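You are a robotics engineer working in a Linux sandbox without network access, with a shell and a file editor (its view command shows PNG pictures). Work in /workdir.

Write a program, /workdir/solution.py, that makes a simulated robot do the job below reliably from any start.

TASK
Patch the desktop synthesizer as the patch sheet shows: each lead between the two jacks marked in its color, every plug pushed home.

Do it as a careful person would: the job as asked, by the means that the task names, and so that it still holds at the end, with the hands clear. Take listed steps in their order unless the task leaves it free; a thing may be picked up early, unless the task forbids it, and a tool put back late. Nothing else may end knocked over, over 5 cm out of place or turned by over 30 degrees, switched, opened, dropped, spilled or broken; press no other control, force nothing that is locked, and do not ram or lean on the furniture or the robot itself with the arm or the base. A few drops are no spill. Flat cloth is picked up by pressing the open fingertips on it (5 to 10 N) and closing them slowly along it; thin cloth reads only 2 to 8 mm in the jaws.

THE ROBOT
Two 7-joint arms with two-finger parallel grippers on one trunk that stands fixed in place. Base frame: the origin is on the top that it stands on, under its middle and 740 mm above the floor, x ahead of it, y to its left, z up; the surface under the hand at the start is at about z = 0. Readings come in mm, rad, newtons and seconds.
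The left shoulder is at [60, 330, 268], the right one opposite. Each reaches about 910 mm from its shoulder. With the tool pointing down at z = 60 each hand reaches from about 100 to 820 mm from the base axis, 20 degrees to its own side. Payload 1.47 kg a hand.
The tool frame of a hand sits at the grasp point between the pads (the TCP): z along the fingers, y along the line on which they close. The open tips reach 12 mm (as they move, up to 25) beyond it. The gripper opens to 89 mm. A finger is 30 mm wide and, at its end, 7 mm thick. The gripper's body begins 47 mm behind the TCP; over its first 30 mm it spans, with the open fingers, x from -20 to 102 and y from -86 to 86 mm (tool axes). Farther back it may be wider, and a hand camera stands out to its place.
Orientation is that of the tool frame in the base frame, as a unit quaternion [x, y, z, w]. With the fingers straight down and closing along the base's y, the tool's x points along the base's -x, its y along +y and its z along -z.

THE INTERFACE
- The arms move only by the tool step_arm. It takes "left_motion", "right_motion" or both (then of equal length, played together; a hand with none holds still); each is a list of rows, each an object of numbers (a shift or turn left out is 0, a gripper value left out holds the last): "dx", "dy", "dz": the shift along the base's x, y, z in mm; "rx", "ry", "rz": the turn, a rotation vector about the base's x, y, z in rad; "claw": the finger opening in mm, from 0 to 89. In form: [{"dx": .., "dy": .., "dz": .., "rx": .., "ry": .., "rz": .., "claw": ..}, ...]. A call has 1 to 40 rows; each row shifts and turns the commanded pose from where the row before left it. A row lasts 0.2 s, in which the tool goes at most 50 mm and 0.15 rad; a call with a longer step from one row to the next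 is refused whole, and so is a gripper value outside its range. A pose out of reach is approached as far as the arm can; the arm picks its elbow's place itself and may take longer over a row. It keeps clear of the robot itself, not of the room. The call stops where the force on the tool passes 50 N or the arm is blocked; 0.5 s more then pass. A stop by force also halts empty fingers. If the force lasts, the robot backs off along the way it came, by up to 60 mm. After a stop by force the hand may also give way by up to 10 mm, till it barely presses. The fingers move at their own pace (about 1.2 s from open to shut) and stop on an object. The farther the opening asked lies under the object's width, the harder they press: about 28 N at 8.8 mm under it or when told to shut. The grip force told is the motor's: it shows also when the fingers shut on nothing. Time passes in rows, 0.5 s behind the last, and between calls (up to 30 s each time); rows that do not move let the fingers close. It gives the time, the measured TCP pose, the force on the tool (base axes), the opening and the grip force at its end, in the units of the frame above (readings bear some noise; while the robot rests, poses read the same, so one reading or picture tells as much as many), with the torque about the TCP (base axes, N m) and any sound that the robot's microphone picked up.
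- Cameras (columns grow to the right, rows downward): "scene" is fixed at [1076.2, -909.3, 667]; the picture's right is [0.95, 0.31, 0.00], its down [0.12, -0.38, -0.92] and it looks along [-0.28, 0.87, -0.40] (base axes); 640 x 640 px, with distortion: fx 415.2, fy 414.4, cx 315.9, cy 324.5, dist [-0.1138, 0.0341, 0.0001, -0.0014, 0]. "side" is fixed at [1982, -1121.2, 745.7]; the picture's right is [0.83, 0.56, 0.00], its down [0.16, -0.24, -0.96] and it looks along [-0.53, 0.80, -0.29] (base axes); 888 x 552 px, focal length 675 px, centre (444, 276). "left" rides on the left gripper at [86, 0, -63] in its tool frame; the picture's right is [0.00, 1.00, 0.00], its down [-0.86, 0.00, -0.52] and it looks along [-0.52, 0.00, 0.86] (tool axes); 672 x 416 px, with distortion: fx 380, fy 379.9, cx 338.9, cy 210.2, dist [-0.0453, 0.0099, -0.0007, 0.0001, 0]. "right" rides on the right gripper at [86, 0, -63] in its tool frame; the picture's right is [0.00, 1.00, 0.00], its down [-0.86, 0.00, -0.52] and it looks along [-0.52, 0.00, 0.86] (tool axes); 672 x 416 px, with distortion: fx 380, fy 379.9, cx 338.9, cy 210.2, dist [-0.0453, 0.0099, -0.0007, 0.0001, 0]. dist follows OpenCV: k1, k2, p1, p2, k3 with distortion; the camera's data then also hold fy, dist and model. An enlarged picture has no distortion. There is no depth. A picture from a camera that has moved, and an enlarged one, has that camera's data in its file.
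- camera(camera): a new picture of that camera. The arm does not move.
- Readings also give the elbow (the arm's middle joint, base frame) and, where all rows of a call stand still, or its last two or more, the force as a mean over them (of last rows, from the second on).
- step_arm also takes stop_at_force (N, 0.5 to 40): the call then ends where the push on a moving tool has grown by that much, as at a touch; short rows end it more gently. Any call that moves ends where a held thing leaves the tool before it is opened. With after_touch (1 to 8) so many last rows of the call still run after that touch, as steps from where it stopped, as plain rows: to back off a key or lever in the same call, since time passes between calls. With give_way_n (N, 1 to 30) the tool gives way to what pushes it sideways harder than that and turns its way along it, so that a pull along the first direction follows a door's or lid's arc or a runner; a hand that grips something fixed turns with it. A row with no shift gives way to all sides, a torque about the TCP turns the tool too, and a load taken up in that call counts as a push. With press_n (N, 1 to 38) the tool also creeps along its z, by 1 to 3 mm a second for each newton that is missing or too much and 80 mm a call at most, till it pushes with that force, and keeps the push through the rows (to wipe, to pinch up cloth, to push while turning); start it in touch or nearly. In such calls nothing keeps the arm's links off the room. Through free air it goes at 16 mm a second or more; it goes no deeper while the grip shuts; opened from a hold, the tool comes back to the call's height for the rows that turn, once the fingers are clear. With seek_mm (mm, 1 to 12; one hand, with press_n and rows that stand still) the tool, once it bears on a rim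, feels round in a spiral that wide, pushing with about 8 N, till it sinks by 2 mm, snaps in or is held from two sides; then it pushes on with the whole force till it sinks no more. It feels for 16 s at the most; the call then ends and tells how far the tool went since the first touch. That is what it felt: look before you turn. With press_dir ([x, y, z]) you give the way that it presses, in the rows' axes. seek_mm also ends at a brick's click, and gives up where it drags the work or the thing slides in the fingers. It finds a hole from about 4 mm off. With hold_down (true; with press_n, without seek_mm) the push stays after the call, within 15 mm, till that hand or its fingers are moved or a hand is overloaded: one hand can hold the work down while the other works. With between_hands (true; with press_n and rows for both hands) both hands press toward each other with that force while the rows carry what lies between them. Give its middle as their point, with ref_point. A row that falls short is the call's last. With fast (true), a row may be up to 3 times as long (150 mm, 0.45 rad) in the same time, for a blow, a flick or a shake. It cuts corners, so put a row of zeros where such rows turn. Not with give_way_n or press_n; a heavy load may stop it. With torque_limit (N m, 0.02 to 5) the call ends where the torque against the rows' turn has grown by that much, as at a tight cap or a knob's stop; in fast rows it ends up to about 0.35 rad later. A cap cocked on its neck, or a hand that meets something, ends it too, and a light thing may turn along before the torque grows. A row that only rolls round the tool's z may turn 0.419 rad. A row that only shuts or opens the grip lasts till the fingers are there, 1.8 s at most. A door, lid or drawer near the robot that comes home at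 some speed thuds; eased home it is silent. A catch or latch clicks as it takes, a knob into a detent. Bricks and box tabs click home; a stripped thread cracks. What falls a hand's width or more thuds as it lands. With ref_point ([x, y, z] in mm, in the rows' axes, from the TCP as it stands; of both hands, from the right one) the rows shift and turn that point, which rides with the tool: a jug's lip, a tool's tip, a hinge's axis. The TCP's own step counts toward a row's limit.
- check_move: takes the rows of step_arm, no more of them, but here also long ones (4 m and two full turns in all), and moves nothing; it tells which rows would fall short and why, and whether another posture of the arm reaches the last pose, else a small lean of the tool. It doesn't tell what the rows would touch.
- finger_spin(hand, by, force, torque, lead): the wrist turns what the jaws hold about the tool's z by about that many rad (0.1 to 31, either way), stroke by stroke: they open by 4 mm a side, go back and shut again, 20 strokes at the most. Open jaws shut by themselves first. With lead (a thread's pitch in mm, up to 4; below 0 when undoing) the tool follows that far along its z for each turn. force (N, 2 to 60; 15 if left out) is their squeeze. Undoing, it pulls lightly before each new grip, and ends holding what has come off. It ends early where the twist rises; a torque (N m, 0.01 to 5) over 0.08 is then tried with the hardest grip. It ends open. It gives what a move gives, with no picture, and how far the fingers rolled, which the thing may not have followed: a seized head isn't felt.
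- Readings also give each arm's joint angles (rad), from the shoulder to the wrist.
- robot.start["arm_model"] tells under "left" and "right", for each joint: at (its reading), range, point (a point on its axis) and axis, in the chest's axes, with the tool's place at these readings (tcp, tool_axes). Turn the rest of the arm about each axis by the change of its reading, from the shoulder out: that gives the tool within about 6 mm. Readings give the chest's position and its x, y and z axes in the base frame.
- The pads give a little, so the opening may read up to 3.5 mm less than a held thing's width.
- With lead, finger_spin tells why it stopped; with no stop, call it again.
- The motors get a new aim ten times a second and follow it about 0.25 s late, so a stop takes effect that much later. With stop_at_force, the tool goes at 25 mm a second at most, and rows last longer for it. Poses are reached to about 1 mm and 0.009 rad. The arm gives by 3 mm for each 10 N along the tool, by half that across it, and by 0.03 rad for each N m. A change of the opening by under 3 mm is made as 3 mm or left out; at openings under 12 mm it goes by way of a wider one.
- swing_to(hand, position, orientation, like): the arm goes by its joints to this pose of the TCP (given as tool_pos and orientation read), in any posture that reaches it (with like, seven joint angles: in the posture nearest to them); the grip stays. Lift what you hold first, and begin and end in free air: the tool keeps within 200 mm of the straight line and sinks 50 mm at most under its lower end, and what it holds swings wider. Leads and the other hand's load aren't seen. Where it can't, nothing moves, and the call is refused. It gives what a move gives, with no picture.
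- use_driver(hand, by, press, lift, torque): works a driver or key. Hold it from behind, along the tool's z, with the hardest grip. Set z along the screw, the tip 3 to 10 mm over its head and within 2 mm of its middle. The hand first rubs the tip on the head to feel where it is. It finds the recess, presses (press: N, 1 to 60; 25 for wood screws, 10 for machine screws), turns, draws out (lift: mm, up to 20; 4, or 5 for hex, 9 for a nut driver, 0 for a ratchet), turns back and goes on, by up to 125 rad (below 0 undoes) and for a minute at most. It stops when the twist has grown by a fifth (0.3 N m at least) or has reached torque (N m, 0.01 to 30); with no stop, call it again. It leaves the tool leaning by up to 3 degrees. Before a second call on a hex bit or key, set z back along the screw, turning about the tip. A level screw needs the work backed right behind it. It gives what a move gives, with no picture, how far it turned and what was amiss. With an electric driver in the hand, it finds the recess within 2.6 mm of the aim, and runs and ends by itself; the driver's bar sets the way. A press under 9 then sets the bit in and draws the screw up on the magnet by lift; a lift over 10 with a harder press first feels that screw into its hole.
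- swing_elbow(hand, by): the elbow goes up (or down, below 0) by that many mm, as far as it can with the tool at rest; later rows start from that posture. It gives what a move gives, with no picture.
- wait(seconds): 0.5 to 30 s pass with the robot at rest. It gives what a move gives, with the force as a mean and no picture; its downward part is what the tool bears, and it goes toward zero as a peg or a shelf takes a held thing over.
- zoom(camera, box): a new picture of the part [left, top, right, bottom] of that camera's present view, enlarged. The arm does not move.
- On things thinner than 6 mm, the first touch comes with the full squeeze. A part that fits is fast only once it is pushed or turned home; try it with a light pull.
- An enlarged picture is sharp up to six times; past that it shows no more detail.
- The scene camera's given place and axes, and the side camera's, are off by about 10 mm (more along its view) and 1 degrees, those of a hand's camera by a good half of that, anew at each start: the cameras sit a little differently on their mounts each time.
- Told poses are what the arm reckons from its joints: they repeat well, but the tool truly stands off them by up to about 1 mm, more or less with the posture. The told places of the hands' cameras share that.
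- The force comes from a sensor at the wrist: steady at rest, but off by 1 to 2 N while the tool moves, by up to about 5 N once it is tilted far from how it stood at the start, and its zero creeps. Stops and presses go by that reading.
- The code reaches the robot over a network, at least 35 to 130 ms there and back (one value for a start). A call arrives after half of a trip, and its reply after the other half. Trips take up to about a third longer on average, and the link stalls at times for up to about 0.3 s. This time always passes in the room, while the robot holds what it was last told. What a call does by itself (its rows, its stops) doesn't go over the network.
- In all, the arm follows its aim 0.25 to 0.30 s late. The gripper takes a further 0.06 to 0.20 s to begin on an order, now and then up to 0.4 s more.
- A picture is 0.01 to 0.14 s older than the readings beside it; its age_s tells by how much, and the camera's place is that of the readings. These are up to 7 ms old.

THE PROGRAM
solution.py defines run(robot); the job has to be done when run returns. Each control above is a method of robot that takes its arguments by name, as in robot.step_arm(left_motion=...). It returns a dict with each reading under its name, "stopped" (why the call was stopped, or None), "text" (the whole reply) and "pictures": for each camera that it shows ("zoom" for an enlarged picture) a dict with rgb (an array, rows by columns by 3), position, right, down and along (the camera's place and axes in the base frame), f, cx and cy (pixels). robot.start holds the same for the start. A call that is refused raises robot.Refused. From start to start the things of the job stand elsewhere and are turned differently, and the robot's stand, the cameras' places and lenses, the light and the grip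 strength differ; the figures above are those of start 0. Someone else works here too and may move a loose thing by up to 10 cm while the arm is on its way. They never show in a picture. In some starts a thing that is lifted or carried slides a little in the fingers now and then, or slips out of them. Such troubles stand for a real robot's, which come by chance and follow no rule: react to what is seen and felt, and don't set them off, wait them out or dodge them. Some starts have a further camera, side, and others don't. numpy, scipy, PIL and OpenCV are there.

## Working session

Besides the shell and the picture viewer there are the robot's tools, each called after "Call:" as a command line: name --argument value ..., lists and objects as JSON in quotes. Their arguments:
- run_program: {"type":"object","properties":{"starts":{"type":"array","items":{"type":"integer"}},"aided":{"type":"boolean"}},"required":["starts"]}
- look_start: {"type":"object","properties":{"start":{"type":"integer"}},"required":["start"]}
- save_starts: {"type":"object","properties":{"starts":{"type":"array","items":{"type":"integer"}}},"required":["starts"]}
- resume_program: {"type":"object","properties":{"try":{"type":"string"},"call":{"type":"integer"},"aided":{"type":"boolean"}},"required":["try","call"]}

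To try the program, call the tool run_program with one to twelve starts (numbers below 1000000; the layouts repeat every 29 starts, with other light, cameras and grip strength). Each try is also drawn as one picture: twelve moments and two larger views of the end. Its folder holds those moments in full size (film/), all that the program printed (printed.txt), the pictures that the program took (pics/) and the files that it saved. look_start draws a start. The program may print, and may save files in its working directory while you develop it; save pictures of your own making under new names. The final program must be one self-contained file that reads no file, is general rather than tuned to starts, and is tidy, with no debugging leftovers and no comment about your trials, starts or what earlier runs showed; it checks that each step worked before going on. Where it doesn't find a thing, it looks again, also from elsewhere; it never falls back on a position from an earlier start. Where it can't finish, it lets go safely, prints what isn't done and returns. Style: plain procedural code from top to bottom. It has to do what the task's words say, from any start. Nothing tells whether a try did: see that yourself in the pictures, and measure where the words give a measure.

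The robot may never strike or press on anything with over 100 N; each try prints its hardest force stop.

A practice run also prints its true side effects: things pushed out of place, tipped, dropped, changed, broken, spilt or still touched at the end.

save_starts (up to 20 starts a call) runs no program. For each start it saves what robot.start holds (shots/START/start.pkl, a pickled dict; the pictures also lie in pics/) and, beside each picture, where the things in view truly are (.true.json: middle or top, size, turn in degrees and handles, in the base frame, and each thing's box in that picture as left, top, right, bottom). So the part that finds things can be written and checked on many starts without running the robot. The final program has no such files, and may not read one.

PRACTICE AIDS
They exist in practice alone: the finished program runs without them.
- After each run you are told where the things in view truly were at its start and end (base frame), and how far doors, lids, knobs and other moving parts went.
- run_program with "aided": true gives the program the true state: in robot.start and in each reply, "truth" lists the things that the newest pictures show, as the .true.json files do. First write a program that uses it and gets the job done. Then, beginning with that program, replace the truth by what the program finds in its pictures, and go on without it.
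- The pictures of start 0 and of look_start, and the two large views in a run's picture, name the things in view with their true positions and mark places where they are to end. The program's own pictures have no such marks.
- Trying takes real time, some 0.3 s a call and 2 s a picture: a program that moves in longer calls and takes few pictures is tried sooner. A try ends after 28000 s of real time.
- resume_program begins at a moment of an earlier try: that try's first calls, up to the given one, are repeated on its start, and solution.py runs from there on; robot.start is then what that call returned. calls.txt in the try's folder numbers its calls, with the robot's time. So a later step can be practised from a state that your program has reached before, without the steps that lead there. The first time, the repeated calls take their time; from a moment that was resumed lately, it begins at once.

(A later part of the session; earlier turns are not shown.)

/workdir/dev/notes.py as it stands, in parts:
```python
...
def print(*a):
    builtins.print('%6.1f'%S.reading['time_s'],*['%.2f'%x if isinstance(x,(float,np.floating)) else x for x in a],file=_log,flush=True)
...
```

```bash
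cd /workdir && cat src/j_handle.py
```

```text
# ---------------------------------------------------------------- handling a plug

def go_along(hand, way, step=25.0, **options):
    """Move along the stations; anything that stops the hand is a setback."""
    stopped = glide(hand, [station_pose(station) for station in way], step, **options)
    if stopped:
        raise Setback("the hand was stopped: " + stopped)


def nearest_station(hand, way):
    here = station_now(hand)
    return int(np.argmin([np.linalg.norm(s.place - here.place) + 60 * abs(wrap(s.yaw - here.yaw)) for s in way]))


def has_reached(hand, station):
    return np.linalg.norm(station_now(hand).place - station.place) < 8


def feel_along(hand, way):
    """Move slowly along the stations, heeding any pull of a cable; a second stop is a setback."""
    if glide(hand, [station_pose(station) for station in way], 12, stop_at_force=4.5) or not has_reached(hand, way[-1]):
        note_stop("felt", hand, nearest_station(hand, way), len(way))
        check_grip(hand)
        go_along(hand, way[nearest_station(hand, way):], 12, stop_at_force=4.5)


def check_place(hand, station, mark):
    """The arm may stop short without a word; then the place that is marked is shunned from now on."""
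    if not has_reached(hand, station):
        note("short", S.reading["text"][:300])
        S.mishaps.append((hand, mark, HOPELESS, 0.3))
        raise Setback("the arm did not get there")


def can_follow(hand, way):
    return len(follow(hand, present_track(hand), way)[0]) > 0


def settle(hand, pose, tolerance):
    """Correct what is left of the way to a pose close by."""
    for _ in range(4):
        if np.linalg.norm(pose_now(hand)[0] - pose[0]) > tolerance:
            glide(hand, [pose], 4)


def grip_width(hand):
    return S.reading[hand + "_grip_width"]


def check_grip(hand, least=None):
    if not (least or S.least_width) < grip_width(hand) < 2 * BARREL_RADIUS + 2:
        raise Setback("the fingers have no good hold of the plug (%.1f mm)" % grip_width(hand))


def pick_up(taking, least):
    """The fingertips go down round the barrel, or till they feel what it lies on; deeper if the hold is poor."""
    hand, pick, above = taking.hand, taking.pick, lifted(taking.pick, 18)
    go_along(hand, way_through(hand, [station_now(hand), raised(pick, HOVER_HEIGHT), above]), 35)
    command("wait", seconds=0.5)
    settle(hand, station_pose(above), 1.2)
    check_place(hand, above, pick)
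    for deeper in (0, 2):
        pose = station_pose(lifted(pick, -deeper))
        touched = glide(hand, [pose], 3, stop_at_force=4)
        if touched:
            note("touched at", (pose_now(hand)[0] - pose[0]))
            glide(hand, [shifted(pose_now(hand), UP)])
        else:
            settle(hand, pose, 0.8)
            check_place(hand, pick, pick)
        set_grip(hand, 0)
        note_held("picked", hand)
        width = grip_width(hand)
        if least < width < 2 * BARREL_RADIUS + 2:
            return
        set_grip(hand, OPENING)
        if touched:
            break
    S.missed.append(taking.plug.point)
    raise Setback("the fingers got no good hold of the plug (%.1f mm)" % width)


def aim(hand, jack):
    """Where the camera sees the jack, or else the panel round it, and a picture that shows the plug."""
    place = to_base(S.synth, JACKS[jack])
    view = close = held_picture(hand, place + 17 * heading(np.arange(8) * np.pi / 4))
    spots = {number: pixel for number, pixel in spot_jacks(view, S.synth, 8).items() if number == jack}
    if not spots:
        view = look(hand)
        spots = fit_synth(view, S.synth, (12, 5))[1]
    if not spots:
        if spot_jacks(view, S.synth, 2.5) or max(plugs_shown([view], S.synth).values(), default=0) > PLAIN:
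            note("blind")
            return place, close
        raise Setback("the jack is not where it was")
    offsets = []
    for number, pixel in spots.items():
        camera, sight = ray(view, pixel)
        offsets.append(camera + sight * (place[2] - camera[2]) / sight[2] - to_base(S.synth, JACKS[number]))
    offset = np.median(offsets, 0)
    note("hole offset", offset, len(spots))
    S.synth = frame(S.synth.origin + 0.3 * offset, S.synth.yaw)
    return place + offset, close


def pinch_now(hand):
    position, axes = pose_now(hand)
    return position + axes @ PINCH


def push_now(hand):
    return force_now(hand) - S.force_zero


def feel_tip(hand, hole, tilt, view):
    """Touch the panel beside the jack and look again: gives where the ball of the plug's tip is in the tool."""
    position, axes = pose_now(hand)
    beside = hole + 5 * axes[:, 1] - axes @ (PINCH + PINCH_TO_TIP * held_axis(tilt))
    glide(hand, [(np.r_[beside[:2], position[2] - 3], axes)], 4, stop_at_force=3)
    if not glide(hand, [shifted(pose_now(hand), (hole[2] + 14 - pinch_now(hand)[2]) * UP)], 1.2, stop_at_force=2.5):
        raise Setback("the pin did not meet the panel")
    views = [view, held_picture(hand)]
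    note_view("tip", *views, hole=hole, tilt=tilt)
    note_held("touch %.1f" % (pinch_now(hand) - hole)[2], hand)
    return find_tip(views, hole[2] + PIN_RADIUS, tilt)


def press_along(hand, shifts, force):
    step_rows(hand, [dict(dx=shift[0], dy=shift[1]) for shift in shifts],
              press_n=float(np.clip(force + S.force_zero[2], 1, force + 3)), press_dir=[0, 0, -1])
    check_grip(hand, 7)


def stand_up(hand, hole, yaw, ball, short):
    """Set the tip down just short of the jack's mouth and, pressing lightly, take the pinch over the jack.
    Tells whether the plug may stand now."""
    axes, ahead = pose_now(hand)[1], heading(yaw)
    reach, caught = (axes @ (ball - PINCH)) @ ahead, False
    glide(hand, [shifted(pose_now(hand), 4 * UP)], 4)
    for height in (3.5, 1.7, 0):
        glide(hand, [(hole - short * np.clip(reach / 15, 0, 1) * ahead + (PIN_RADIUS + height) * UP - axes @ ball, axes)], 3)
    for count in range(12):
        rest = (hole - pinch_now(hand)) @ ahead + (1.5 if caught else 0)
        if count and (rest < 0.5 or not caught and reach - rest > 11):
            break
        steps = int(np.clip(np.ceil(rest), 1, 4))
        aside = caught * axes[:, 1] * np.clip(0.4 * push_now(hand) @ axes[:, 1], -1, 1)
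        press_along(hand, [UP * 0] * (2 * (count == 0)) + [ahead * min(rest / steps, 1.0) + aside / steps] * steps, 2.7)
        caught = caught or push_now(hand) @ ahead < -2
        note_held("arc %s" % ((pinch_now(hand) - hole) @ np.c_[ahead, axes[:, 1], UP]), hand)
        if push_now(hand) @ ahead < -13:
            glide(hand, [shifted(pose_now(hand), -10 * ahead)], 4)
            raise Setback("the plug does not turn in the fingers")
    note("caught", caught, "sunk", np.linalg.norm(ball - PINCH) + PIN_RADIUS - (pinch_now(hand) - hole)[2])
    return caught or reach < 9


def rock_in(hand, yaw, level):
    """Rock the standing plug, pressing lightly, till the pinch has sunk to the level."""
    ways = np.c_[heading(yaw), pose_now(hand)[1][:, 1]]
    for shift in [0.8 * push_now(hand), *(ways @ way for way in ((-4, 0), (4, 3), (4, -3), (-4, -3), (0, 3)))]:
        if pinch_now(hand)[2] > level:
            press_along(hand, np.outer([0.5, 0.5, 0, 0], shift), 5)
            note("  rock", level - pinch_now(hand)[2], push_now(hand))


def held_by_jack(hand):
    """Whether the plug, with the push taken off it, resists a small move to either side."""
    glide(hand, [shifted(pose_now(hand), push_now(hand).clip([-5, -5, 0], 8) * 0.55 + 0.5 * UP)], 3)
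    side, pushes = pose_now(hand)[1][:, 1], []
    for way in (1.5, -3, 1.5):
        step_rows(hand, [dict(dx=way * side[0], dy=way * side[1])] * 2)
        pushes.append(push_now(hand) @ side)
    note("sideways", np.array(pushes))
    return pushes[1] - pushes[0] > 4.2


def press(hand, most, lowest):
    """Push down in steps, giving way sideways, till the plug snaps in and a little more; tells whether it did."""
    snapped, waited, push = "snap" in S.heard, 0, push_now(hand)
    note("from", pinch_now(hand)[2] - lowest)
    while not (snapped and push[2] > 13) and waited < 4 and pinch_now(hand)[2] > lowest:
        down = np.clip(0.35 * ((17 if snapped else most) - push[2]), 0, 2.2)
        before = pinch_now(hand)[2]
        if step_rows(hand, [dict(dx=0.27 * push[0], dy=0.27 * push[1], dz=-down)]):
            break
        waited += snapped or down < 1 and before - pinch_now(hand)[2] < 0.3
        snapped, push = "snap" in S.heard, push_now(hand)
        note("  press", pinch_now(hand)[2] - lowest, push, snapped)
    for _ in range(2):
        push = push_now(hand)
        if np.linalg.norm(push) > 5:
            step_rows(hand, [dict(dx=0.15 * push[0], dy=0.15 * push[1], dz=0.27 * push[2])])
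    return snapped


def find_jack(hand, jack, yaw):
    """Get the held plug to stand with its pin in the jack; gives the jack's place."""
    for short in (1, 3.5, 1, 2.5):
        go_along(hand, seating_stations(jack, yaw)[:1], 5, stop_at_force=6)
        check_grip(hand, FIRM_WIDTH - 0.3)
        hole, view = aim(hand, jack)
        S.force_zero = force_now(hand)
        ball = feel_tip(hand, hole, S.tilt, view)
        S.tilt = np.arctan2(*(ball - PINCH)[[0, 2]])
        if S.tilt > np.radians(75):
            raise Setback("the plug lies too flat in the fingers")
        if stand_up(hand, hole, yaw, ball, short):
            level = hole[2] + np.linalg.norm(ball - PINCH) + PIN_RADIUS - 4.5
            rock_in(hand, yaw, level)
            if held_by_jack(hand):
                return hole
            S.tilt = UPRIGHT_TILT if pinch_now(hand)[2] > level + 2 else S.tilt
        glide(hand, [shifted(pose_now(hand), 14 * UP)], 5, stop_at_force=6)
    raise Setback("the pin did not find the jack")


def push_in(plan):
    """Put the held plug into the jack and press it home, with a new grip if it slides in the fingers.
    Tells whether it snapped in; if not, it sticks there all the same."""
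    hand, S.trying = plan.taking.hand, plan.mark
    S.heard.discard("snap")
    hole = find_jack(hand, plan.jack, plan.yaw)
    if press(hand, 30, hole[2] + 13):
        return True
    for height in (22, 28, 22):
        note_held("stuck", hand)
        set_grip(hand, OPENING)
        axes = tool_axes(plan.yaw, -UPRIGHT_TILT)
        glide(hand, [(hole + height * UP - axes @ [0, 0, 19], axes)], 3, stop_at_force=8)
        set_grip(hand, 0)
        check_grip(hand, 4)
        if press(hand, 42, hole[2] + 13):
            return True
    if not glide(hand, [shifted(pose_now(hand), 20 * UP)], 4, stop_at_force=7):
        raise Setback("the plug did not go home")
    return False


def let_go(hand):
    """Open the fingers and rise from among the cables; where one holds the hand back, go down a little and aside."""
    set_grip(hand, OPENING)
    lowest = station_now(hand).place[2]
    for count, aside in enumerate(ESCAPES):
        here = station_now(hand)
        clear = raised(here, max(HOVER_HEIGHT, here.place[2] + 5))
        if not glide(hand, [station_pose(clear)], 4.5, stop_at_force=max(3, 3 * (count - 4))):
            break
        note_stop("hooked", hand, count)
        here = station_now(hand)
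        below = raised(here, max(lowest, here.place[2] - 8))
        beside = below._replace(place=below.place + turn(UP * here.yaw)[:, :2] @ aside)
        glide(hand, [station_pose(below)], 4)
        glide(hand, [station_pose(beside)], 4, stop_at_force=3)


def carry(colour, plan):
    """Take the held plug along the plan's legs, letting a hanging lead come to rest between them."""
    hand, S.way_back, S.trailing = plan.taking.hand, [plan.taking.pick], False
    for count, leg in enumerate(plan.legs):
        S.way_back = S.way_back + leg
        if count:
            note_hang(plan)
            command("wait", seconds=2)
            S.lying[colour], S.trailing = plan.laid, True
        feel_along(hand, leg)
        check_grip(hand)
        check_place(hand, leg[-1], plan.mark)
    note_far(plan)
    if plan.jack is None:
        glide(hand, [shifted(pose_now(hand), -25 * UP)], 5, stop_at_force=4)


def carry_out(colour, plan):
    hand, S.tilt, by_cable = plan.taking.hand, plan.taking.tilt, plan.taking.plug.beyond > 0
    S.least_width = LEAST_ON_CABLE if by_cable else LEAST_ON_PLUG
    S.way_back, S.trailing = [plan.taking.pick] * 2, False
    pick_up(plan.taking, S.least_width if plan.jack is None else FIRM_WIDTH)
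    carry(colour, plan)
    if plan.jack is None:
        S.laid_at[colour].append(plan.laid[0].point)
        S.last_place[colour] = plan.laid[0].point
    else:
        S.snapped[plan.jack] = push_in(plan)
        S.seated[plan.jack] = colour
    S.lying[colour] = [] if by_cable else plan.laid
    let_go(hand)
    note_far(plan)


def carry_back(hand):
    """Take the held plug back the way it came, which also undoes what its cable has caught on, and set it down."""
    pick, way = S.way_back[0], S.way_back[1:]
    feel_along(hand, way[nearest_station(hand, way)::-1])
    glide(hand, [station_pose(lifted(pick, 3))], 4, stop_at_force=3)


def lay_aside(hand, colour):
    """Lay the held plug of a trailing lead where it can be picked up well; gives the plugs as they then lie."""
    axis = pose_now(hand)[1] @ held_axis(max(S.tilt, 0.9))
    plug = SimpleNamespace(point=pinch_now(hand) + (PINCH_TO_TIP - POINT_TO_TIP) * axis, axis=axis, beyond=0)
    plan = plan_laying(colour, [SimpleNamespace(hand=hand, plug=plug, pick=station_now(hand), cost=0, tracks=present_track(hand))])
    if plan is None:
        return []
    carry(colour, plan)
    return plan.laid


def is_holding(hand):
    return LEAST_ON_CABLE < grip_width(hand) < OPENING - 3


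def sink(hand):
    """Go down as far as there is room, so that what the fingers hold does not fall."""
    way = way_through(hand, [station_now(hand), raised(station_now(hand), 20)])
    while not can_follow(hand, way):
        way.pop()
    glide(hand, [station_pose(station) for station in way], 8, stop_at_force=3)


def put_down(hand, colour):
    """After a setback: lay down what the fingers may hold, and lift the hand clear."""
    laid = []
    try:
        if is_holding(hand):
            S.least_width = LEAST_ON_CABLE
            if np.linalg.norm(pinch_now(hand) - to_base(S.synth, JACKS), axis=1).min() < 45:
                go_along(hand, [lifted(station_now(hand), 20)], 5, stop_at_force=6)
            laid = lay_aside(hand, colour) if S.trailing else []
            if not laid:
                carry_back(hand)
    except Setback as setback:
        print("While laying it down:", setback)
        if is_holding(hand):
            sink(hand)
    S.lying[colour] = laid
    let_go(hand)
```

```bash
cd /workdir && cat src/k_run.py; cat b.sh d.sh ls.sh; ls dev tmp
```

```text
# ---------------------------------------------------------------- the job

def find_synth_again(views):
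    """Follow the synthesizer if the pictures show that it has been moved; tells whether they show it at all."""
    def support(synth):
        jacks = max(len(fit_synth(view, synth, (4,))[1]) for view in views)
        return jacks + sum(shown > PLAIN for shown in plugs_shown(views, synth).values())

    here = support(S.synth)
    if here < 13:
        spread = 24 if here > 3 else 180
        found = find_synth(views, S.synth.origin, 130, S.synth.yaw + np.radians(np.arange(-spread, spread + 1, 3)))[0]
        there = support(found)
        note("synth", here, there, found.origin - S.synth.origin, np.degrees(wrap(found.yaw - S.synth.yaw)))
        if there > max(here + 1, 5):
            S.synth, here = found, there
    return here > 5


def likeliest(colour, plugs):
    """Of the plugs that were seen, the plainest that can be the lead's loose ones."""
    def joined(a, b):
        return 20 < np.linalg.norm(a - b) < CABLE_LENGTH + 70

    if seated_jack(colour) is None:
        groups = [[plug] for plug in plugs] + [[a, b] for a, b in combinations(plugs, 2) if joined(a.point, b.point)]
    else:
        groups = [[plug] for plug in plugs if joined(plug.point, to_base(S.synth, JACKS[seated_jack(colour)]))]
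    return max(groups, key=lambda group: sum(plug.score - 0.5 for plug in group), default=[])


def search(colours, places, twist=0.0):
    """Look at one place after another (u, v) till the loose plugs of these colours, or at length one, have been seen."""
    seen = {colour: [] for colour in colours}
    for count, (u, v) in enumerate(places):
        missing = [colour for colour in colours if not seen[colour]
                   or count < 3 and sum(plug.score > 0.75 for plug in S.lying[colour]) < loose_count(colour)]
        if not missing:
            return
        target = to_base(S.synth, [u, v, -PANEL_HEIGHT])
        views = look_round(target, twist)
        note_view("search", *views, centre=target)
        if abs(u) < SYNTH_HALF[0] and views:
            find_synth_again(views)
        for colour in missing:
            seen[colour] += find_plugs(colour, views, target, 290)
            S.lying[colour] = likeliest(colour, seen[colour])
            note("found", colour, *map(show, S.lying[colour]))


def look_at_plug(hand, colour, point, over):
    """Close pictures from several sides of the station over the point; gives the plug as they show it, or None."""
    corners = point + 95 * np.array([[1, 0, 0], [-1, 0, 0], [0, 1, 0], [0, -1, 0]])
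    views, best = [], None
    for shift, lean in (((0, 65), 0.1), ((0, -65), 0.1), ((-70, 0), 0.3), ((70, 0), -0.1), ((0, 0), 0.1), ((0, 0), None)):
        viewpoint = over if lean is None else Station(over.place + turn(UP * over.yaw)[:, :2] @ shift, over.yaw, lean)
        way = way_through(hand, [station_now(hand), viewpoint])
        if not can_follow(hand, way):
            continue
        go_along(hand, way, 40)
        views.append(look_closer(hand, corners))
        if len(views) > 1:
            best = max([seen for seen in find_plugs(colour, views, point, 130) if seen.score > 0.62], default=None,
                       key=lambda seen: seen.score - np.linalg.norm(seen.point - point) / 500)
            from_both_sides = best is None or np.ptp([view.told[0] @ unit(np.cross(best.axis, UP)) for view in views]) > 60
            if from_both_sides and (len(views) > 3 or best and best.score > 0.82):
                break
    note_view("plug", *views, centre=point, colour=colour)
    return best


def measure_plug(colour, taking):
    """Look at the plug from over its pick, and once more if it lies far from there."""
    over = raised(taking.pick, HOVER_HEIGHT)
    seen = look_at_plug(taking.hand, colour, taking.plug.point, over)
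    if seen is None:
        raise Setback("the %s plug is not where it was" % colour)
    off = (seen.point - taking.plug.point) * [1, 1, 0]
    if np.linalg.norm(off) > 40:
        seen = look_at_plug(taking.hand, colour, seen.point, over._replace(place=over.place + off)) or seen
    note_seen(colour, seen, taking.plug)
    S.lying[colour] = [seen if plug is taking.plug else plug for plug in S.lying[colour]]
    return seen


def robot_agrees(plan):
    """Ask the robot whether it will reach the plug and the jack; a place that it won't is shunned from now on."""
    hand, pick = plan.taking.hand, plan.taking.pick
    way = way_through(hand, [station_now(hand), raised(pick, HOVER_HEIGHT), pick])
    for stations, ends, mark in ((way[:-1], way[-1:], pick), (way + sum(plan.legs, []), plan.after[:-1], plan.mark)):
        if falls_short(hand, list(map(station_pose, stations)), list(map(station_pose, ends))):
            S.mishaps.append((hand, mark, HOPELESS, 0.2))
            return False
    return True


def stand_by(plan):
    S.hand, S.trying = plan.taking.hand, plan.taking.pick
    park(other_hand(S.hand))
    travel(S.hand, plan.posture)


def approach(colour):
    """Bring a hand over a loose plug of the lead and measure the plug; gives the plan to go on from there, or None."""
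    measured = None
    for _ in range(6):
        first = choose_plan(colour, S.lying[colour])
        if first is None:
            break
        note("plan", colour, describe(first))
        stand_by(first)
        fresh = first.taking.plug is not measured
        measured = measure_plug(colour, first.taking) if fresh else measured
        plan = choose_plan(colour, [measured], S.hand)
        if plan is None or (plan.jack is None) > (first.jack is None) or plan.cost > first.cost + 1:
            if not fresh:
                S.mishaps.append((S.hand, first.taking.pick, 1.5, 0.6))
            if fresh or plan is None:
                continue
        note("then", describe(plan))
        if robot_agrees(plan):
            S.trying = plan.taking.pick
            return plan
    return None


def find_holds(colour):
    """Look at the lead from six sides, for the best few places at which its cable can be taken."""
    ends = [(plug.point - POINT_TO_CABLE * plug.axis, -plug.axis, (True, loose_count(colour) == 2)) for plug in S.lying[colour]]
    if seated_jack(colour) is not None:
        ends.append((to_base(S.synth, JACKS[seated_jack(colour)] + 35 * UP), UP, (False, True)))
    if not ends:
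        raise Setback("the %s lead is not to be seen" % colour)
    middle = np.mean([end[0] for end in ends], 0) * [1, 1, 0]
    views = look_round(middle, -0.45) + look_round(middle, 0.45)
    note_view("cable", *views, colour=colour)
    grips = [grip for end in ends if views for hold in cable_holds(colour, views, *end) for grip in moving_grips(hold, ROLLS[:3])]
    holds = []
    for grip in sorted(grips, key=lambda grip: grip.cost + sum(mishaps(hand, grip.pick) for hand in HANDS)):
        if all(np.linalg.norm(grip.plug.point - hold.point) > 28 for hold in holds):
            holds.append(grip.plug)
    note("holds", *["%d %s" % (h.beyond, to_frame(S.synth, h.point).round()) for h in holds])
    return holds[:5]


def approach_cable(colour):
    """Where no plug can be taken: bring a hand over the cable; gives a plan to lay the lead better by it."""
    holds = find_holds(colour)
    for _ in range(4):
        first = best_laying(colour, holds, None)
        if first is None:
            break
        note("plan cable", colour, first.taking.plug.beyond, describe(first))
        stand_by(first)
        plan = best_laying(colour, [first.taking.plug], S.hand)
        if plan and robot_agrees(plan):
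            S.trying = plan.taking.pick
            return plan
        S.mishaps.append((S.hand, first.taking.pick, 1.5, 0.6))
    raise Setback("no way to take the %s lead" % colour)


def find_lead(colour, twist):
    """Search round the lead's seated end, or else outward from where it last was."""
    if seated_jack(colour) is None:
        near = to_frame(S.synth, S.last_place[colour])[:2]
        places = [(np.clip(near[0], -150, 150), -90)] + sorted(SEARCH_PLACES, key=lambda place: np.linalg.norm(place - near))
    else:
        u = JACKS[seated_jack(colour), 0]
        places = [(u, -110), (u - 140, 10), (u + 140, 10)]
    search([colour], places, twist)


def check_panel():
    """Look at the seated plugs from several sides; one that doesn't show is no longer counted as seated.
    After the sound of a plug coming out, the doubt goes against the least plain one."""
    enough, views = PLAIN if "pop" in S.heard else FAINT, []
    S.heard.clear()
    for hand, twist in zip(2 * (S.hand, other_hand(S.hand)), (0, 0, 0.4, 0.4)):
        park(other_hand(hand))
        seen = panel_views(hand, twist)
        note_view("check", *seen)
        if seen and find_synth_again(seen):
            views += seen
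            if min(plugs_shown(views, S.synth).values(), default=1) > enough:
                return
    if not views:
        raise Setback("the synthesizer is not to be seen")
    shown = plugs_shown(views, S.synth)
    for jack in [jack for jack in shown if shown[jack] <= max(FAINT, min(shown.values()))]:
        colour = S.seated.pop(jack)
        S.lying[colour], S.last_place[colour] = [], to_base(S.synth, JACKS[jack])
        print("No %s plug shows in %s." % (colour, JACK_NAMES[jack]))


def patch_lead(colour):
    """Seat the lead's loose plugs, looking anew after a setback; by the cable after three, and no more after five in a row."""
    setbacks = 0
    for attempt in range(11):
        if loose_count(colour) == 0 or setbacks == 5:
            return
        try:
            S.trying = None
            if setbacks or "pop" in S.heard:
                check_panel()
            if not S.lying[colour]:
                find_lead(colour, 0.5 * (attempt % 3 - 1))
            plan = approach(colour) if setbacks != 3 else None
            carry_out(colour, plan or approach_cable(colour))
            note_scene(colour)
            setbacks = 0
        except Setback as setback:
            print("The %s lead: %s" % (colour, setback))
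            note_scene("fail_" + colour)
            setbacks += 1
            if S.trying is not None:
                S.mishaps.append((S.hand, S.trying, 1.5, 0.6))
                S.last_place[colour] = S.trying.place
            put_down(S.hand, colour)


def lead_order():
    """From one end of the panel to the other, beginning where an arm's foot stands in front of it."""
    feet = to_frame(S.synth, [foot_of(hand) for hand in HANDS])
    way = -1 if any(v < 0 and 0 < u < SYNTH_HALF[0] + 35 for u, v, _ in feet) else 1
    return sorted(S.patch, key=lambda colour: way * JACKS[S.patch[colour], 0].mean())


def get_ready(robot):
    S.robot, S.reading = robot, robot.start
    S.arms = {hand: make_arm(robot.start, hand) for hand in HANDS}
    S.mount = {hand: np.zeros(6) for hand in HANDS}
    S.synth = S.sheet = None
    S.lens, S.colour_table, S.patch, S.seated, S.snapped, S.memory = {}, {}, {}, {}, {}, {}
    S.free_height, S.hand, S.mishaps, S.missed, S.heard = SHEET_HEIGHT + 20, HANDS[0], [], [], set()


def outline(points):
    return cv2.convexHull(np.array(points, np.float32)[:, :2].copy())


def map_table():
    """The outline of what is known of the table, and of the boards on which the leads lie side by side."""
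    plugs = sum(S.lying.values(), [])
    known = [plug.point for plug in plugs] + [foot_of(hand) for hand in HANDS]
    known += list(to_base(S.synth, [[u, v, 0] for u in (-SYNTH_HALF[0], SYNTH_HALF[0]) for v in (-200, 220)]))
    known += [to_base(S.synth, [to_frame(S.synth, plug.point)[0] - 15, 220, 0]) for plug in plugs]
    S.table = outline(known)
    (beyond, beside), S.boards = BOARD_MARGINS, []
    for side in (-1, 1):
        group = [plug for plug in plugs if side * to_frame(S.synth, plug.point)[0] > SYNTH_HALF[0]]
        if group:
            yaw = np.angle(sum(np.exp(2j * yaw_of(plug.axis)) for plug in group)) / 2
            S.boards.append(outline([plug.point + a * np.sign(plug.axis @ heading(yaw)) * heading(yaw) + b * heading(yaw + np.pi / 2)
                                     for plug in group for a in (beyond, beyond - BOARD_LENGTH) for b in (-beside, beside)]))


def look_things_over():
    survey()
    views = calibrate_hands()
    for hand in HANDS:
        learn_colours(hand, views)
    S.patch = read_patch()
    S.laid_at, S.lying = ({colour: [] for colour in S.patch} for _ in range(2))
    S.last_place = {colour: S.synth.origin for colour in S.patch}
    search(list(S.patch), SEARCH_PLACES[:3])
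    map_table()


def run(robot):
    get_ready(robot)
    try:
        look_things_over()
        for _ in range(3):
            for colour in lead_order():
                patch_lead(colour)
            check_panel()
            if not any(loose_count(colour) for colour in S.patch):
                break
    except Setback as setback:
        print("Stopping:", setback)
    for hand in HANDS:
        try:
            park(hand)
        except Setback as setback:
            print("The %s hand stays where it is: %s" % (hand, setback))
    undone = ["%s in %s%s" % (colour, JACK_NAMES[jack], " (it sticks there, but gave no snap)" * (jack in S.seated))
              for colour in S.patch for jack in S.patch[colour] if not (jack in S.seated and S.snapped[jack])]
    if undone or not S.patch:
        print("Not done:", ", ".join(undone) or "no lead is patched")
    else:
        print("All leads are patched.")
#!/bin/sh
cd /workdir; cat src/[a-k]_*.py | grep -v '^ *note[a-z_]*(' > tmp/final.py; cat tmp/final.py "$@" > solution.py
#!/bin/sh
cd /workdir; cat src/[a-k]_*.py dev/truth.py dev/notes.py "$@" > solution.py; python3 -c "import ast;ast.parse(open('solution.py').read())"
#!/bin/sh
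# ls.sh run start : one short line per event
grep -v -E "found|  press|from |arc |hole offset|picked|then |calibrated|touch [0-9]|pin |caught True|refused${3:+|$3}" /workdir/runs/$1_start$2/log.txt | sed -E 's/ +/ /g; s/\[ /[/g; s/array//; s/ roll 0.0//; s/ r0 / /; s/ real [0-9]+ cpu [0-9]+//; s/^ ?([0-9]+)\.[0-9]/\1/; s/([0-9])\.[0-9]?([] ])/\1\2/g; s/The [a-z]+ lead: /! /; s/ plan / /' | cut -c1-120
dev:
b300.py
e1.py
e2.py
e3.py
e4.py
e5.py
e6.py
e7.py
e8.py
e9.py
fast.py
few.py
h1.py
h2.py
hang.py
i1.py
kin.py
lib0.py
lib1.py
log.py
n2.py
n4.py
n8.py
notes.py
nul.py
quick.py
rec.py
res.py
t_aid.py
t_all.py
t_cal.py
t_survey.py
t_sw.py
truth.py
x1.py
x2.py
x3.py

tmp:
a.py
a.txt
a1.py
a2.py
a3.py
a4.py
a5.py
all.sh
b.txt
ba.py
c1.py
c2.py
cable_set.txt
common.py
d1.py
d2.py
d3.py
dbg.py
dbg2.py
e.py
e1.py
e2.py
e3.py
e30.py
e31.py
e32.py
e33.py
e34.py
e4.py
e5.py
e6.py
e7.py
ed.py
final.py
jz.py
k1.py
k2.py
lay.py
layouts.pkl
layouts_real.pkl
m.png
m1.png
m2.png
mkres.py
o0.txt
o1.txt
o2.txt
oa.txt
ob.txt
ov.py
p1.py
p2.py
p3.py
p4.py
p5.py
pic.py
pr.py
q1.py
q2.py
q3.py
q4.py
r1.py
r1.txt
s0.png
s1.png
s2.png
s3.png
s4.png
s5.png
s6.png
s7.png
sheet.pkl
sol_off.py
sol_old.py
src_019
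src_020
src_022
src_023
src_026
src_026b
src_029
src_031
src_031b
src_034
src_old
sumo.py
t1.py
t2.py
t3.py
t4.py
t5.py
t6.py
t7.py
t8.py
t9.py
top.py
w1.py
w2.py
w3.py
w4.py
w5.py
w5a.txt
w6.py
w7.py
```

```bash
cd /workdir && cat dev/notes.py dev/few.py dev/fast.py dev/n8.py; ./ls.sh 034 345 'rock|sideways' | head -150
```

```text
# ---- dev only
import pickle, builtins, os, re, time
np.set_printoptions(precision=1,suppress=True,linewidth=170)
_log=open('log.txt','w'); os.makedirs('views',exist_ok=True); _T0=time.time()
START=int(re.search(r'start(\d+)',os.getcwd()).group(1)) if 'start' in os.getcwd() else None
def print(*a):
    builtins.print('%6.1f'%S.reading['time_s'],*['%.2f'%x if isinstance(x,(float,np.floating)) else x for x in a],file=_log,flush=True)
def note(*a): print(' ',*a)
def note_if(c,*a):
    if c: note(*a)
class _Rob:
    def __init__(s,r): s.r=r; s.truth=None
    def __getattr__(s,k):
        f=getattr(s.r,k)
        if k in('camera','zoom','step_arm','swing_to','wait'):
            def g(**a):
                x=f(**a); s.truth=x.get('truth') or s.truth
                if 'heard' in x['text'] and 'snap' not in x['text']: note('SOUND',[l for l in x['text'].splitlines() if 'heard' in l])
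                if x.get('stopped') and 'changed by as much' not in x['stopped']: note('STOP',x['stopped'])
                return x
            return g
        return f
_make_view=make_view
def make_view(hand,picture):
    v=_make_view(hand,picture); v.truth=S.robot.truth; v.time=S.reading['time_s']; return v
_K=[0]
def note_view(kind,*views,**k):
    vs=[SimpleNamespace(**{**vars(v),'rgb':cv2.imencode('.jpg',v.rgb[...,::-1],[1,97,cv2.IMWRITE_JPEG_SAMPLING_FACTOR,cv2.IMWRITE_JPEG_SAMPLING_FACTOR_444])[1]}) for v in views]
    pickle.dump(dict(k,views=vs,synth=S.synth,sheet=S.sheet,mount=S.mount,seated=dict(S.seated),lens=S.lens,lying=S.lying,patch=S.patch,table=getattr(S,'table',None),boards=getattr(S,'boards',None),reading={k:v for k,v in S.reading.items() if k not in('pictures',)}),open('views/%04d_%s.pkl'%(S.reading['time_s'],kind),'wb'))
    if not os.path.exists('views/tables.pkl'): pickle.dump({h:{c:t.astype(np.float16) for c,t in T.items()} for h,T in S.colour_table.items()},open('views/tables.pkl','wb'))
def describe(p):
    if p.jack is None: return 'move %s %.2f roll %.1f %s'%(p.taking.hand,p.cost,p.taking.pick.roll,[to_frame(S.synth,l.point)[:2].round() for l in p.laid])
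    rel=lambda y:round(np.degrees(wrap(y-S.synth.yaw)))
    return '%s j%d %.1f t%d r%d yaw %d H %d %s'%(p.taking.hand[0],p.jack,p.cost,np.degrees(p.taking.tilt),np.degrees(p.taking.pick.roll),rel(p.yaw),max(x[0][2] for x in p.legs[0]),'' if not p.laid else 'rest %s %d'%(to_frame(S.synth,p.laid[0].point).round().astype(int),rel(yaw_of(p.laid[0].axis))))
def show(p): return '%.2f %s y%d d%d'%(p.score,to_frame(S.synth,p.point).round().astype(int),np.degrees(wrap(yaw_of(p.axis)-S.synth.yaw)),np.degrees(dip_of(p)))
def note_held(tag,hand,ahead=None):
    t=''
    if 'truth' in S.robot.start and TRUTH_HELD:
        S.robot.camera(camera=hand); p,R=pose_now(hand)
        T=[t for t in S.robot.truth or [] if t['name'].endswith('mini plug') and np.linalg.norm(t['centre']-p)<55]
        if T: x=min(T,key=lambda t:np.linalg.norm(t['centre']-p-R@[-4,0,30])); t='T tilt %d %s z%d'%(x['tilt'],R.T@(x['centre']-p),x['centre'][2])
    a=heading(station_now(hand)[1]); note(tag,t,'F',force_now(hand)@np.c_[a,np.cross(a,UP),UP],'w%.1f'%S.reading[hand+'_grip_width'])
TRUTH_HELD=True
def note_seen(colour,p,old):
    T=true_plugs([S.robot.truth],colour); t=''
    if T:
        q=min(T,key=lambda q:np.linalg.norm(p.point-q.point)); e=p.point-q.point
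        t='err %s %d deg'%(np.array([e@q.axis,e@np.cross(UP,q.axis),e[2]]),np.degrees(np.arccos(min(1,p.axis@q.axis))))
    note('seen',p.score,to_frame(S.synth,p.point),'yaw %d dip %d'%(np.degrees(wrap(yaw_of(p.axis)-S.synth.yaw)),np.degrees(dip_of(p))),'off %d'%np.linalg.norm(p.point-old.point),t)
def note_scene(name):
    c=S.robot.start['pictures']['scene']; P=to_base(S.synth,[[u,v,z] for u in(-330,330) for v in(-270,80) for z in(-50,150)])
    d=(P-c['position'])@np.c_[c['right'],c['down'],c['along']]; px=np.array([c['cx'],c['cy']])+c['f']*d[:,:2]/d[:,2:]
    lo,hi=np.clip(px.min(0),0,600),np.clip(px.max(0),40,640)
    cv2.imwrite('s%04d_%s.jpg'%(S.reading['time_s'],name),S.robot.zoom(camera='scene',box=[int(x) for x in(*lo,*hi)])['pictures']['zoom']['rgb'][...,::-1])
    note('==',name,len(S.seated),'real %d cpu %d'%(time.time()-_T0,time.process_time()))
def _far(plan,c0):
    if 'truth' not in S.robot.start or not plan.laid: return None
    c=S.robot.start['pictures']['scene']; d=(c0-c['position'])@np.c_[c['right'],c['down'],c['along']]; px=np.array([c['cx'],c['cy']])+c['f']*d[:2]/d[2]
    lo,hi=np.clip(px-45,0,580),np.clip(px+45,60,640); S.robot.zoom(camera='scene',box=[int(x) for x in(*lo,*hi)])
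    T=[t for t in S.robot.truth or [] if t['name']==S.colour+' mini plug' and np.linalg.norm(t['centre']-c0)<140 and np.linalg.norm(t['centre']-pose_now(plan.taking.hand)[0])>60]
    return min(T,key=lambda t:np.linalg.norm(t['centre']-c0)) if T else None
HANG=0
def note_hang(plan):
    st=station_now(plan.taking.hand); out=[]
    for k in range(HANG):
        t=_far(plan,st.place-65*heading(st.yaw)-265*UP)
        if t: out.append(((t['centre']-st.place)@turn(UP*st.yaw)).round().astype(int).tolist())
        command('wait',seconds=0.5)
    if HANG: note('hang',out)
def note_far(plan):
    t=HANG and plan.laid and _far(plan,plan.laid[-1].point)
    if t: note('far',to_frame(S.synth,t['centre']).round(),'tilt',t['tilt'])
_carry_out=carry_out
def carry_out(colour,plan):
    S.colour=colour; _carry_out(colour,plan)
_run=run
def run(robot):
    try: _run(_Rob(robot))
    except Exception as e:
        if type(e).__name__=='Enough': return print('enough')
        import traceback; print(traceback.format_exc())
def note_stop(tag,hand,*a):
    note(tag,*a,to_frame(S.synth,station_now(hand).place).round(),'F',force_now(hand),(S.reading['stopped'] or '')[:90].split('): ')[-1])
    if tag=='hooked' or len(S.seated)>1: note_scene(tag)
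_lead_order=lead_order
class Enough(Exception): pass
_patch_lead=patch_lead
def patch_lead(colour):
    if lead_order().index(colour)>=NLEADS or S.reading['time_s']>TMAX: raise Enough()
    _patch_lead(colour)
_approach=approach
def approach(colour):
    if S.reading['time_s']>TMAX: raise Enough()
    return _approach(colour)
TRUTH_HELD=False
NLEADS=8; TMAX=3600
226 white move right 8.64 [([330., 62])]
263 seen 0.83 [279 69 -35] yaw 84 dip 0 off 2 
297 == white 0
297 white r j15 6 t66 yaw 160 H 345 rest [272 18 -32] 20
322 seen 0.93 [327 62 -34] yaw 75 dip -5 off 2 
332 touched at [0 0 9]
336 ! the fingers got no good hold of the plug (0 mm)
336 == fail_white 0
421 white move right 8.36 roll -0 [([344., 122])]
445 seen 0.93 [327 62 -35] yaw 75 dip 1 off 2 
460 touched at [0 0 11]
463 ! the fingers got no good hold of the plug (0 mm)
463 == fail_white 0
550 white move right 8.31 [([344., 123])]
573 seen 0.94 [328 62 -34] yaw 75 dip -2 off 2 
573 white move right 8.34 [([345., 123])]
598 touched at [0 -0 9]
602 ! the fingers got no good hold of the plug (0 mm)
602 == fail_white 0
718 holds 40 [258 -181 -44] 40 [317 25 -43] 70 [310 -5 -40] 70 [267 -151 -44] 102 [304 -36 -43] 102 [276 -120 -44] 134 [
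718 cable white 40.00 move right 10.27 [([344., 123])]
747 touched at [0 0 11]
775 == white 0
798 white r j15 5 t55 yaw 140 H 345 rest [282 -19 -32] 10
814 seen 0.86 [343 119 -42] yaw 73 dip 7 off 2 
904 == white 1
904 white r j18 1 t55 r-16 yaw 20 H 135 
922 seen 0.91 [248 -28 -40] yaw 77 dip 14 off 52 
922 white move right 5.23 roll 0 [([272., 18])]
938 touched at [-0 -0 7]
941 ! the fingers got no good hold of the plug (0 mm)
941 == fail_white 1
1056 white move right 6.04 roll 0 [([272., 18])]
1075 seen 0.94 [248 -29 -40] yaw 73 dip 0 off 1 
1085 touched at [0 -1 8]
1089 ! the fingers got no good hold of the plug (0 mm)
1089 == fail_white 1
1200 white move right 6.57 roll 0 [([272., 18])]
1217 seen 0.94 [248 -30 -41] yaw 73 dip -3 off 2 
1217 white move right 8.56 roll -0 [([-145., -30])]
1234 touched at [0 0 8]
1238 ! the fingers got no good hold of the plug (0 mm)
1238 == fail_white 1
1317 holds 102 [191 -101 -13] 120 [171 -98 6] 152 [144 -91 21]
1317 ! no way to take the white lead
1317 == fail_white 1
1425 white move right 6.58 roll 0 [([272., 18])]
1442 seen 0.94 [248 -29 -40] yaw 73 dip -4 off 1 
1442 white move right 7.52 roll 0 [([272., 18])]
1455 touched at [-0 -0 7]
1458 ! the fingers got no good hold of the plug (0 mm)
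1458 == fail_white 1
1469 blue r j17 4 t54 yaw 80 H 345 rest [-62 -163 -41] -150
1482 seen 0.90 [374 59 -36] yaw 84 dip -2 off 1 
1593 == blue 2
1593 blue l j11 0 t55 yaw -140 H 135 
1624 seen 0.93 [-53 -176 -42] yaw -170 dip -11 off 15 
1684 holds
1684 ! no way to take the blue lead
1684 == fail_blue 2
1773 blue l j11 1 t55 yaw -160 H 135 
1802 seen 0.93 [-53 -176 -44 ] yaw -170 dip 12 off 7 
1802 blue l j11 2 t66 yaw -140 H 135 
1851 ! the plug does not turn in the fingers
1851 == fail_blue 2
1973 blue l j11 0 t55 yaw -100 H 135 
1992 seen 0.93 [-42 -169 -42] yaw -132 dip 17 off 6 
2060 hooked 0 [31 -34 64] F [0 0 -0] the force on the tool changed by as much as was asked; the 
2060 == hooked 3
2064 hooked 1 [33 -24 60] F [0 1 -0] the force on the tool changed by as much as was asked; the c
2064 == hooked 3
2068 hooked 2 [34 -21 55] F [-0 0 -1] the force on the tool changed by as much as was asked; the c
2068 == hooked 3
2072 hooked 3 [43 -22 48] F [-0 2 -2] the force on the tool changed by as much as was asked; the c
2072 == hooked 3
2076 hooked 4 [28 -19 43] F [-0 0 0 ] the force on the tool changed by as much as was asked; the c
2076 == hooked 3
2088 == blue 3
2088 purple l j13 4 t55 r17 yaw -40 H 365 rest [-145 -30 9] -170
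2109 seen 0.90 [-279 69 -37 ] yaw 84 dip -1 off 3 
2109 purple r j13 4 t55 yaw 20 H 345 rest [-38 -178 -41] -120
2236 == purple 4
2236 purple l j12 0 t55 yaw -120 H 172 
2271 seen 0.86 [-35 -91 -29] yaw -22 dip 53 off 87 
2297 holds 158 [-19 -18 66]
2297 cable purple 158.00 move left 4.75 [([-145., -30])]
2318 felt 3 4 [6 -4 100] F [1 -0 -2] the force on the tool changed by as much as was asked; the 
2318 == felt 4
2319 ! the hand was stopped: stopped in row 2 (left hand): the force on the tool changed by as much as was asked; the co
2319 == fail_purple 4
2321 felt 0 4 [5 -4 102] F [1 -1 -3] the force on the tool changed by as much as was asked; the c
2321 == felt 4
2322 While laying it down: the hand was stopped: stopped in row 1 (left hand): the force on the tool changed by as much 
2425 purple l j12 0 t51 yaw -120 H 172 
2447 seen 0.89 [-61 -127 -34] yaw -101 dip 39 off 2 
2516 == purple 5
2516 pink r j14 6 t66 yaw 40 H 540 rest [-73 -162 -41] -140
2549 seen 0.95 [349 61 -36] yaw 80 dip -2 off 7 
2645 caught False sunk 9.45
2727 == fail_pink 5
2793 pink l j14 3 t55 yaw 80 H 345 rest [-46 -189 -41] -130
2816 seen 0.96 [-353 -19 -32] yaw 137 dip 11 off 8 
2916 hooked 0 [89 -14 16] F [2 -0 2] the force on the tool changed by as much as was asked; the c
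2916 == hooked 6
2926 == pink 6
2926 pink l j9 0 t55 yaw -120 H 135 
2947 ! the pink plug is not where it was
2947 == fail_pink 6
3049 holds 40 [64 -142 4] 102 [98 -125 50] 134 [114 -104 67] 166 [127 -78 79]
3049 ! no way to take the pink lead
3049 == fail_pink 6
3166 holds 88 [87 -132 39] 118 [102 -117 61] 150 [120 -95 73]
3166 ! no way to take the pink lead
3166 == fail_pink 6
3302 holds 88 [88 -130 45] 120 [109 -113 61] 150 [124 -90 70]
3302 ! no way to take the pink lead
3302 == fail_pink 6
3412 holds 144 [116 -100 69]
3412 ! no way to take the pink lead
3412 == fail_pink 6
3418 green r j10 5 t66 yaw 20 H 345 rest [-149 -130 -41] -140
3441 seen 0.93 [-343 76 -35] yaw 84 dip -3 off 2 
3540 == green 7
3540 green l j7 0 t55 yaw -100 H 135 
3564 seen 0.97 [-106 -179 -42 ] yaw -106 dip 16 off 15 
3631 == green 8
3631 enough
```

```bash
cd /workdir && ls runs/034_start345/views | tr '\n' ' '; cat tmp/common.py tmp/w1.py sv.py; grep -E "found" runs/034_start345/log.txt | head -20
```

```text
0139_search.pkl 0176_search.pkl 0226_search.pkl 0263_plug.pkl 0322_plug.pkl 0363_check.pkl 0385_search.pkl 0403_search.pkl 0421_search.pkl 0445_plug.pkl 0490_check.pkl 0512_search.pkl 0531_search.pkl 0550_search.pkl 0573_plug.pkl 0629_check.pkl 0653_search.pkl 0672_search.pkl 0689_search.pkl 0718_cable.pkl 0798_search.pkl 0814_plug.pkl 0871_tip.pkl 0915_plug.pkl 0922_plug.pkl 0969_check.pkl 1005_search.pkl 1032_search.pkl 1056_search.pkl 1075_plug.pkl 1116_check.pkl 1149_search.pkl 1175_search.pkl 1200_search.pkl 1217_plug.pkl 1267_check.pkl 1290_search.pkl 1317_cable.pkl 1341_check.pkl 1376_search.pkl 1402_search.pkl 1425_search.pkl 1442_plug.pkl 1482_plug.pkl 1557_tip.pkl 1624_plug.pkl 1684_cable.pkl 1708_check.pkl 1731_search.pkl 1753_search.pkl 1773_search.pkl 1802_plug.pkl 1841_tip.pkl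 1900_check.pkl 1924_search.pkl 1950_search.pkl 1973_search.pkl 1992_plug.pkl 2024_tip.pkl 2109_plug.pkl 2199_tip.pkl 2263_plug.pkl 2271_plug.pkl 2297_cable.pkl 2349_check.pkl 2377_search.pkl 2402_search.pkl 2425_search.pkl 2447_plug.pkl 2478_tip.pkl 2549_plug.pkl 2637_tip.pkl 2654_tip.pkl 2682_tip.pkl 2708_tip.pkl 2793_check.pkl 2816_plug.pkl 2878_tip.pkl 2947_plug.pkl 2966_check.pkl 2990_search.pkl 3049_cable.pkl 3083_check.pkl 3107_search.pkl 3166_cable.pkl 3196_check.pkl 3227_search.pkl 3254_search.pkl 3302_cable.pkl 3330_check.pkl 3354_search.pkl 3412_cable.pkl 3441_plug.pkl 3507_tip.pkl 3564_plug.pkl 3593_tip.pkl tables.pkl import sys; sys.path.insert(0,'/workdir')
import pickle,time,glob,os,json,re,numpy as np,cv2
import solution as m
from sv import load,montage
from types import SimpleNamespace as NS
np.set_printoptions(precision=1,suppress=True,linewidth=170)
S=m.S
exec('def describe'+open('/workdir/dev/notes.py').read().split('def note_held')[0].split('def describe')[1],m.__dict__)
def restore(f,m=m):
    d=load(f); S=m.S
    lay=int(re.search(r'start(\d+)',f).group(1))%29
    m.get_ready(NS(start=pickle.load(open(f'/workdir/shots/{lay}/start.pkl','rb'))))
    S.synth,S.sheet,S.mount,S.seated,S.lens,S.lying,S.patch,S.reading=[d[k] for k in('synth','sheet','mount','seated','lens','lying','patch','reading')]
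    for P in S.lying.values():
        for p in P: p.beyond=getattr(p,'beyond',0)
    S.table,S.boards,S.free_height=d['table'],d.get('boards'),190
    S.laid_at={c:[] for c in S.patch}
    S.colour_table={h:{c:t.astype(np.float32) for c,t in T.items()} for h,T in pickle.load(open(os.path.dirname(f)+'/tables.pkl','rb')).items()}
    return d
def show(p): return '%.2f %s y%d d%d'%(p.score,m.to_frame(S.synth,p.point).round().astype(int),np.degrees(m.wrap(m.yaw_of(p.axis)-S.synth.yaw)),np.degrees(m.dip_of(p)))
from common import *
ims=[]
for f in sys.argv[2:]:
    d=restore(f)
    for v in d['views'][:3]:
        L=m.likeness(v,sys.argv[1],v.f/(1.1*v.told[0][2]))
        ims.append(np.concatenate([v.rgb,np.repeat((255*np.clip(L,0,1)).astype(np.uint8)[...,None],3,2)],0))
montage(ims,3,640)
import sys,pickle,cv2,numpy as np
def load(f):
    d=pickle.load(open(f,'rb'))
    for v in d['views']:
        if v.rgb.ndim<3: v.rgb=np.ascontiguousarray(cv2.imdecode(v.rgb,1)[...,::-1])
    return d
def montage(ims,cols,w,out='/workdir/tmp/m.png'):
    ims=[cv2.resize(i,(w,int(i.shape[0]*w/i.shape[1])),interpolation=cv2.INTER_AREA) for i in ims]
    h=max(i.shape[0] for i in ims); M=np.zeros((h*((len(ims)+cols-1)//cols),w*cols,3),np.uint8)
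    for k,i in enumerate(ims): M[k//cols*h:k//cols*h+i.shape[0],k%cols*w:k%cols*w+w]=i
    cv2.imwrite(out,M[...,::-1])
if __name__=='__main__':
    ims=[]
    for f in sys.argv[3:]:
        ims+=[v.rgb for v in load(f)['views']] if f.endswith('pkl') else [cv2.imread(f)[...,::-1]]
    montage(ims,int(sys.argv[1]),int(sys.argv[2]))
 139.7   found red 0.84 [-312   72  -32] y84 d4 0.82 [-336 -217  -34] y-94 d0
 139.7   found yellow
 139.7   found orange 0.82 [-375   78  -32] y84 d-13 0.77 [-400 -211  -32] y-94 d7
 139.7   found green 0.81 [-343   76  -33] y85 d-11 0.80 [-368 -214  -33] y-94 d0
 139.7   found pink
 139.7   found blue
 139.7   found purple 0.82 [-280   70  -35] y84 d8 0.75 [-304 -221  -37] y-97 d-7
 139.7   found white
 176.4   found yellow 0.74 [ 282 -223  -37] y-95 d-2
 176.4   found pink 0.72 [344  63 -33] y82 d-11 0.70 [ 315 -225  -33] y-95 d-9
 176.4   found blue 0.89 [374  61 -36] y84 d-1 0.80 [ 346 -228  -34] y-95 d-8
 176.4   found purple 0.82 [-280   70  -35] y84 d8 0.75 [-304 -221  -37] y-97 d-7
 176.4   found white 0.85 [279  71 -33] y83 d-3 0.78 [ 250 -221  -36] y-94 d-4
 226.6   found yellow 0.74 [ 282 -223  -37] y-95 d-2
 226.6   found pink 0.72 [344  63 -33] y82 d-11 0.70 [ 315 -225  -33] y-95 d-9
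 226.6   found purple 0.82 [-280   70  -35] y84 d8 0.75 [-304 -221  -37] y-97 d-7
 385.4   found white 0.82 [327  62 -33] y72 d5
 403.3   found white 0.82 [327  62 -33] y72 d5
 421.3   found white 0.86 [328  63 -34] y75 d-5 0.76 [ 249 -219  -36] y-104 d-5
 512.5   found white 0.76 [327  62 -33] y76 d-1 0.59 [ 248 -216  -31] y-103 d13
```

```bash
cd /workdir && python3 sv.py 3 620 runs/034_start345/views/0322_plug.pkl runs/034_start345/views/0922_plug.pkl runs/034_start345/views/1075_plug.pkl runs/034_start345/views/2947_plug.pkl; python3 -c "
import cv2; print(cv2.imread('/workdir/tmp/m.png').shape)"
```

```text
(1532, 1860, 3)
```

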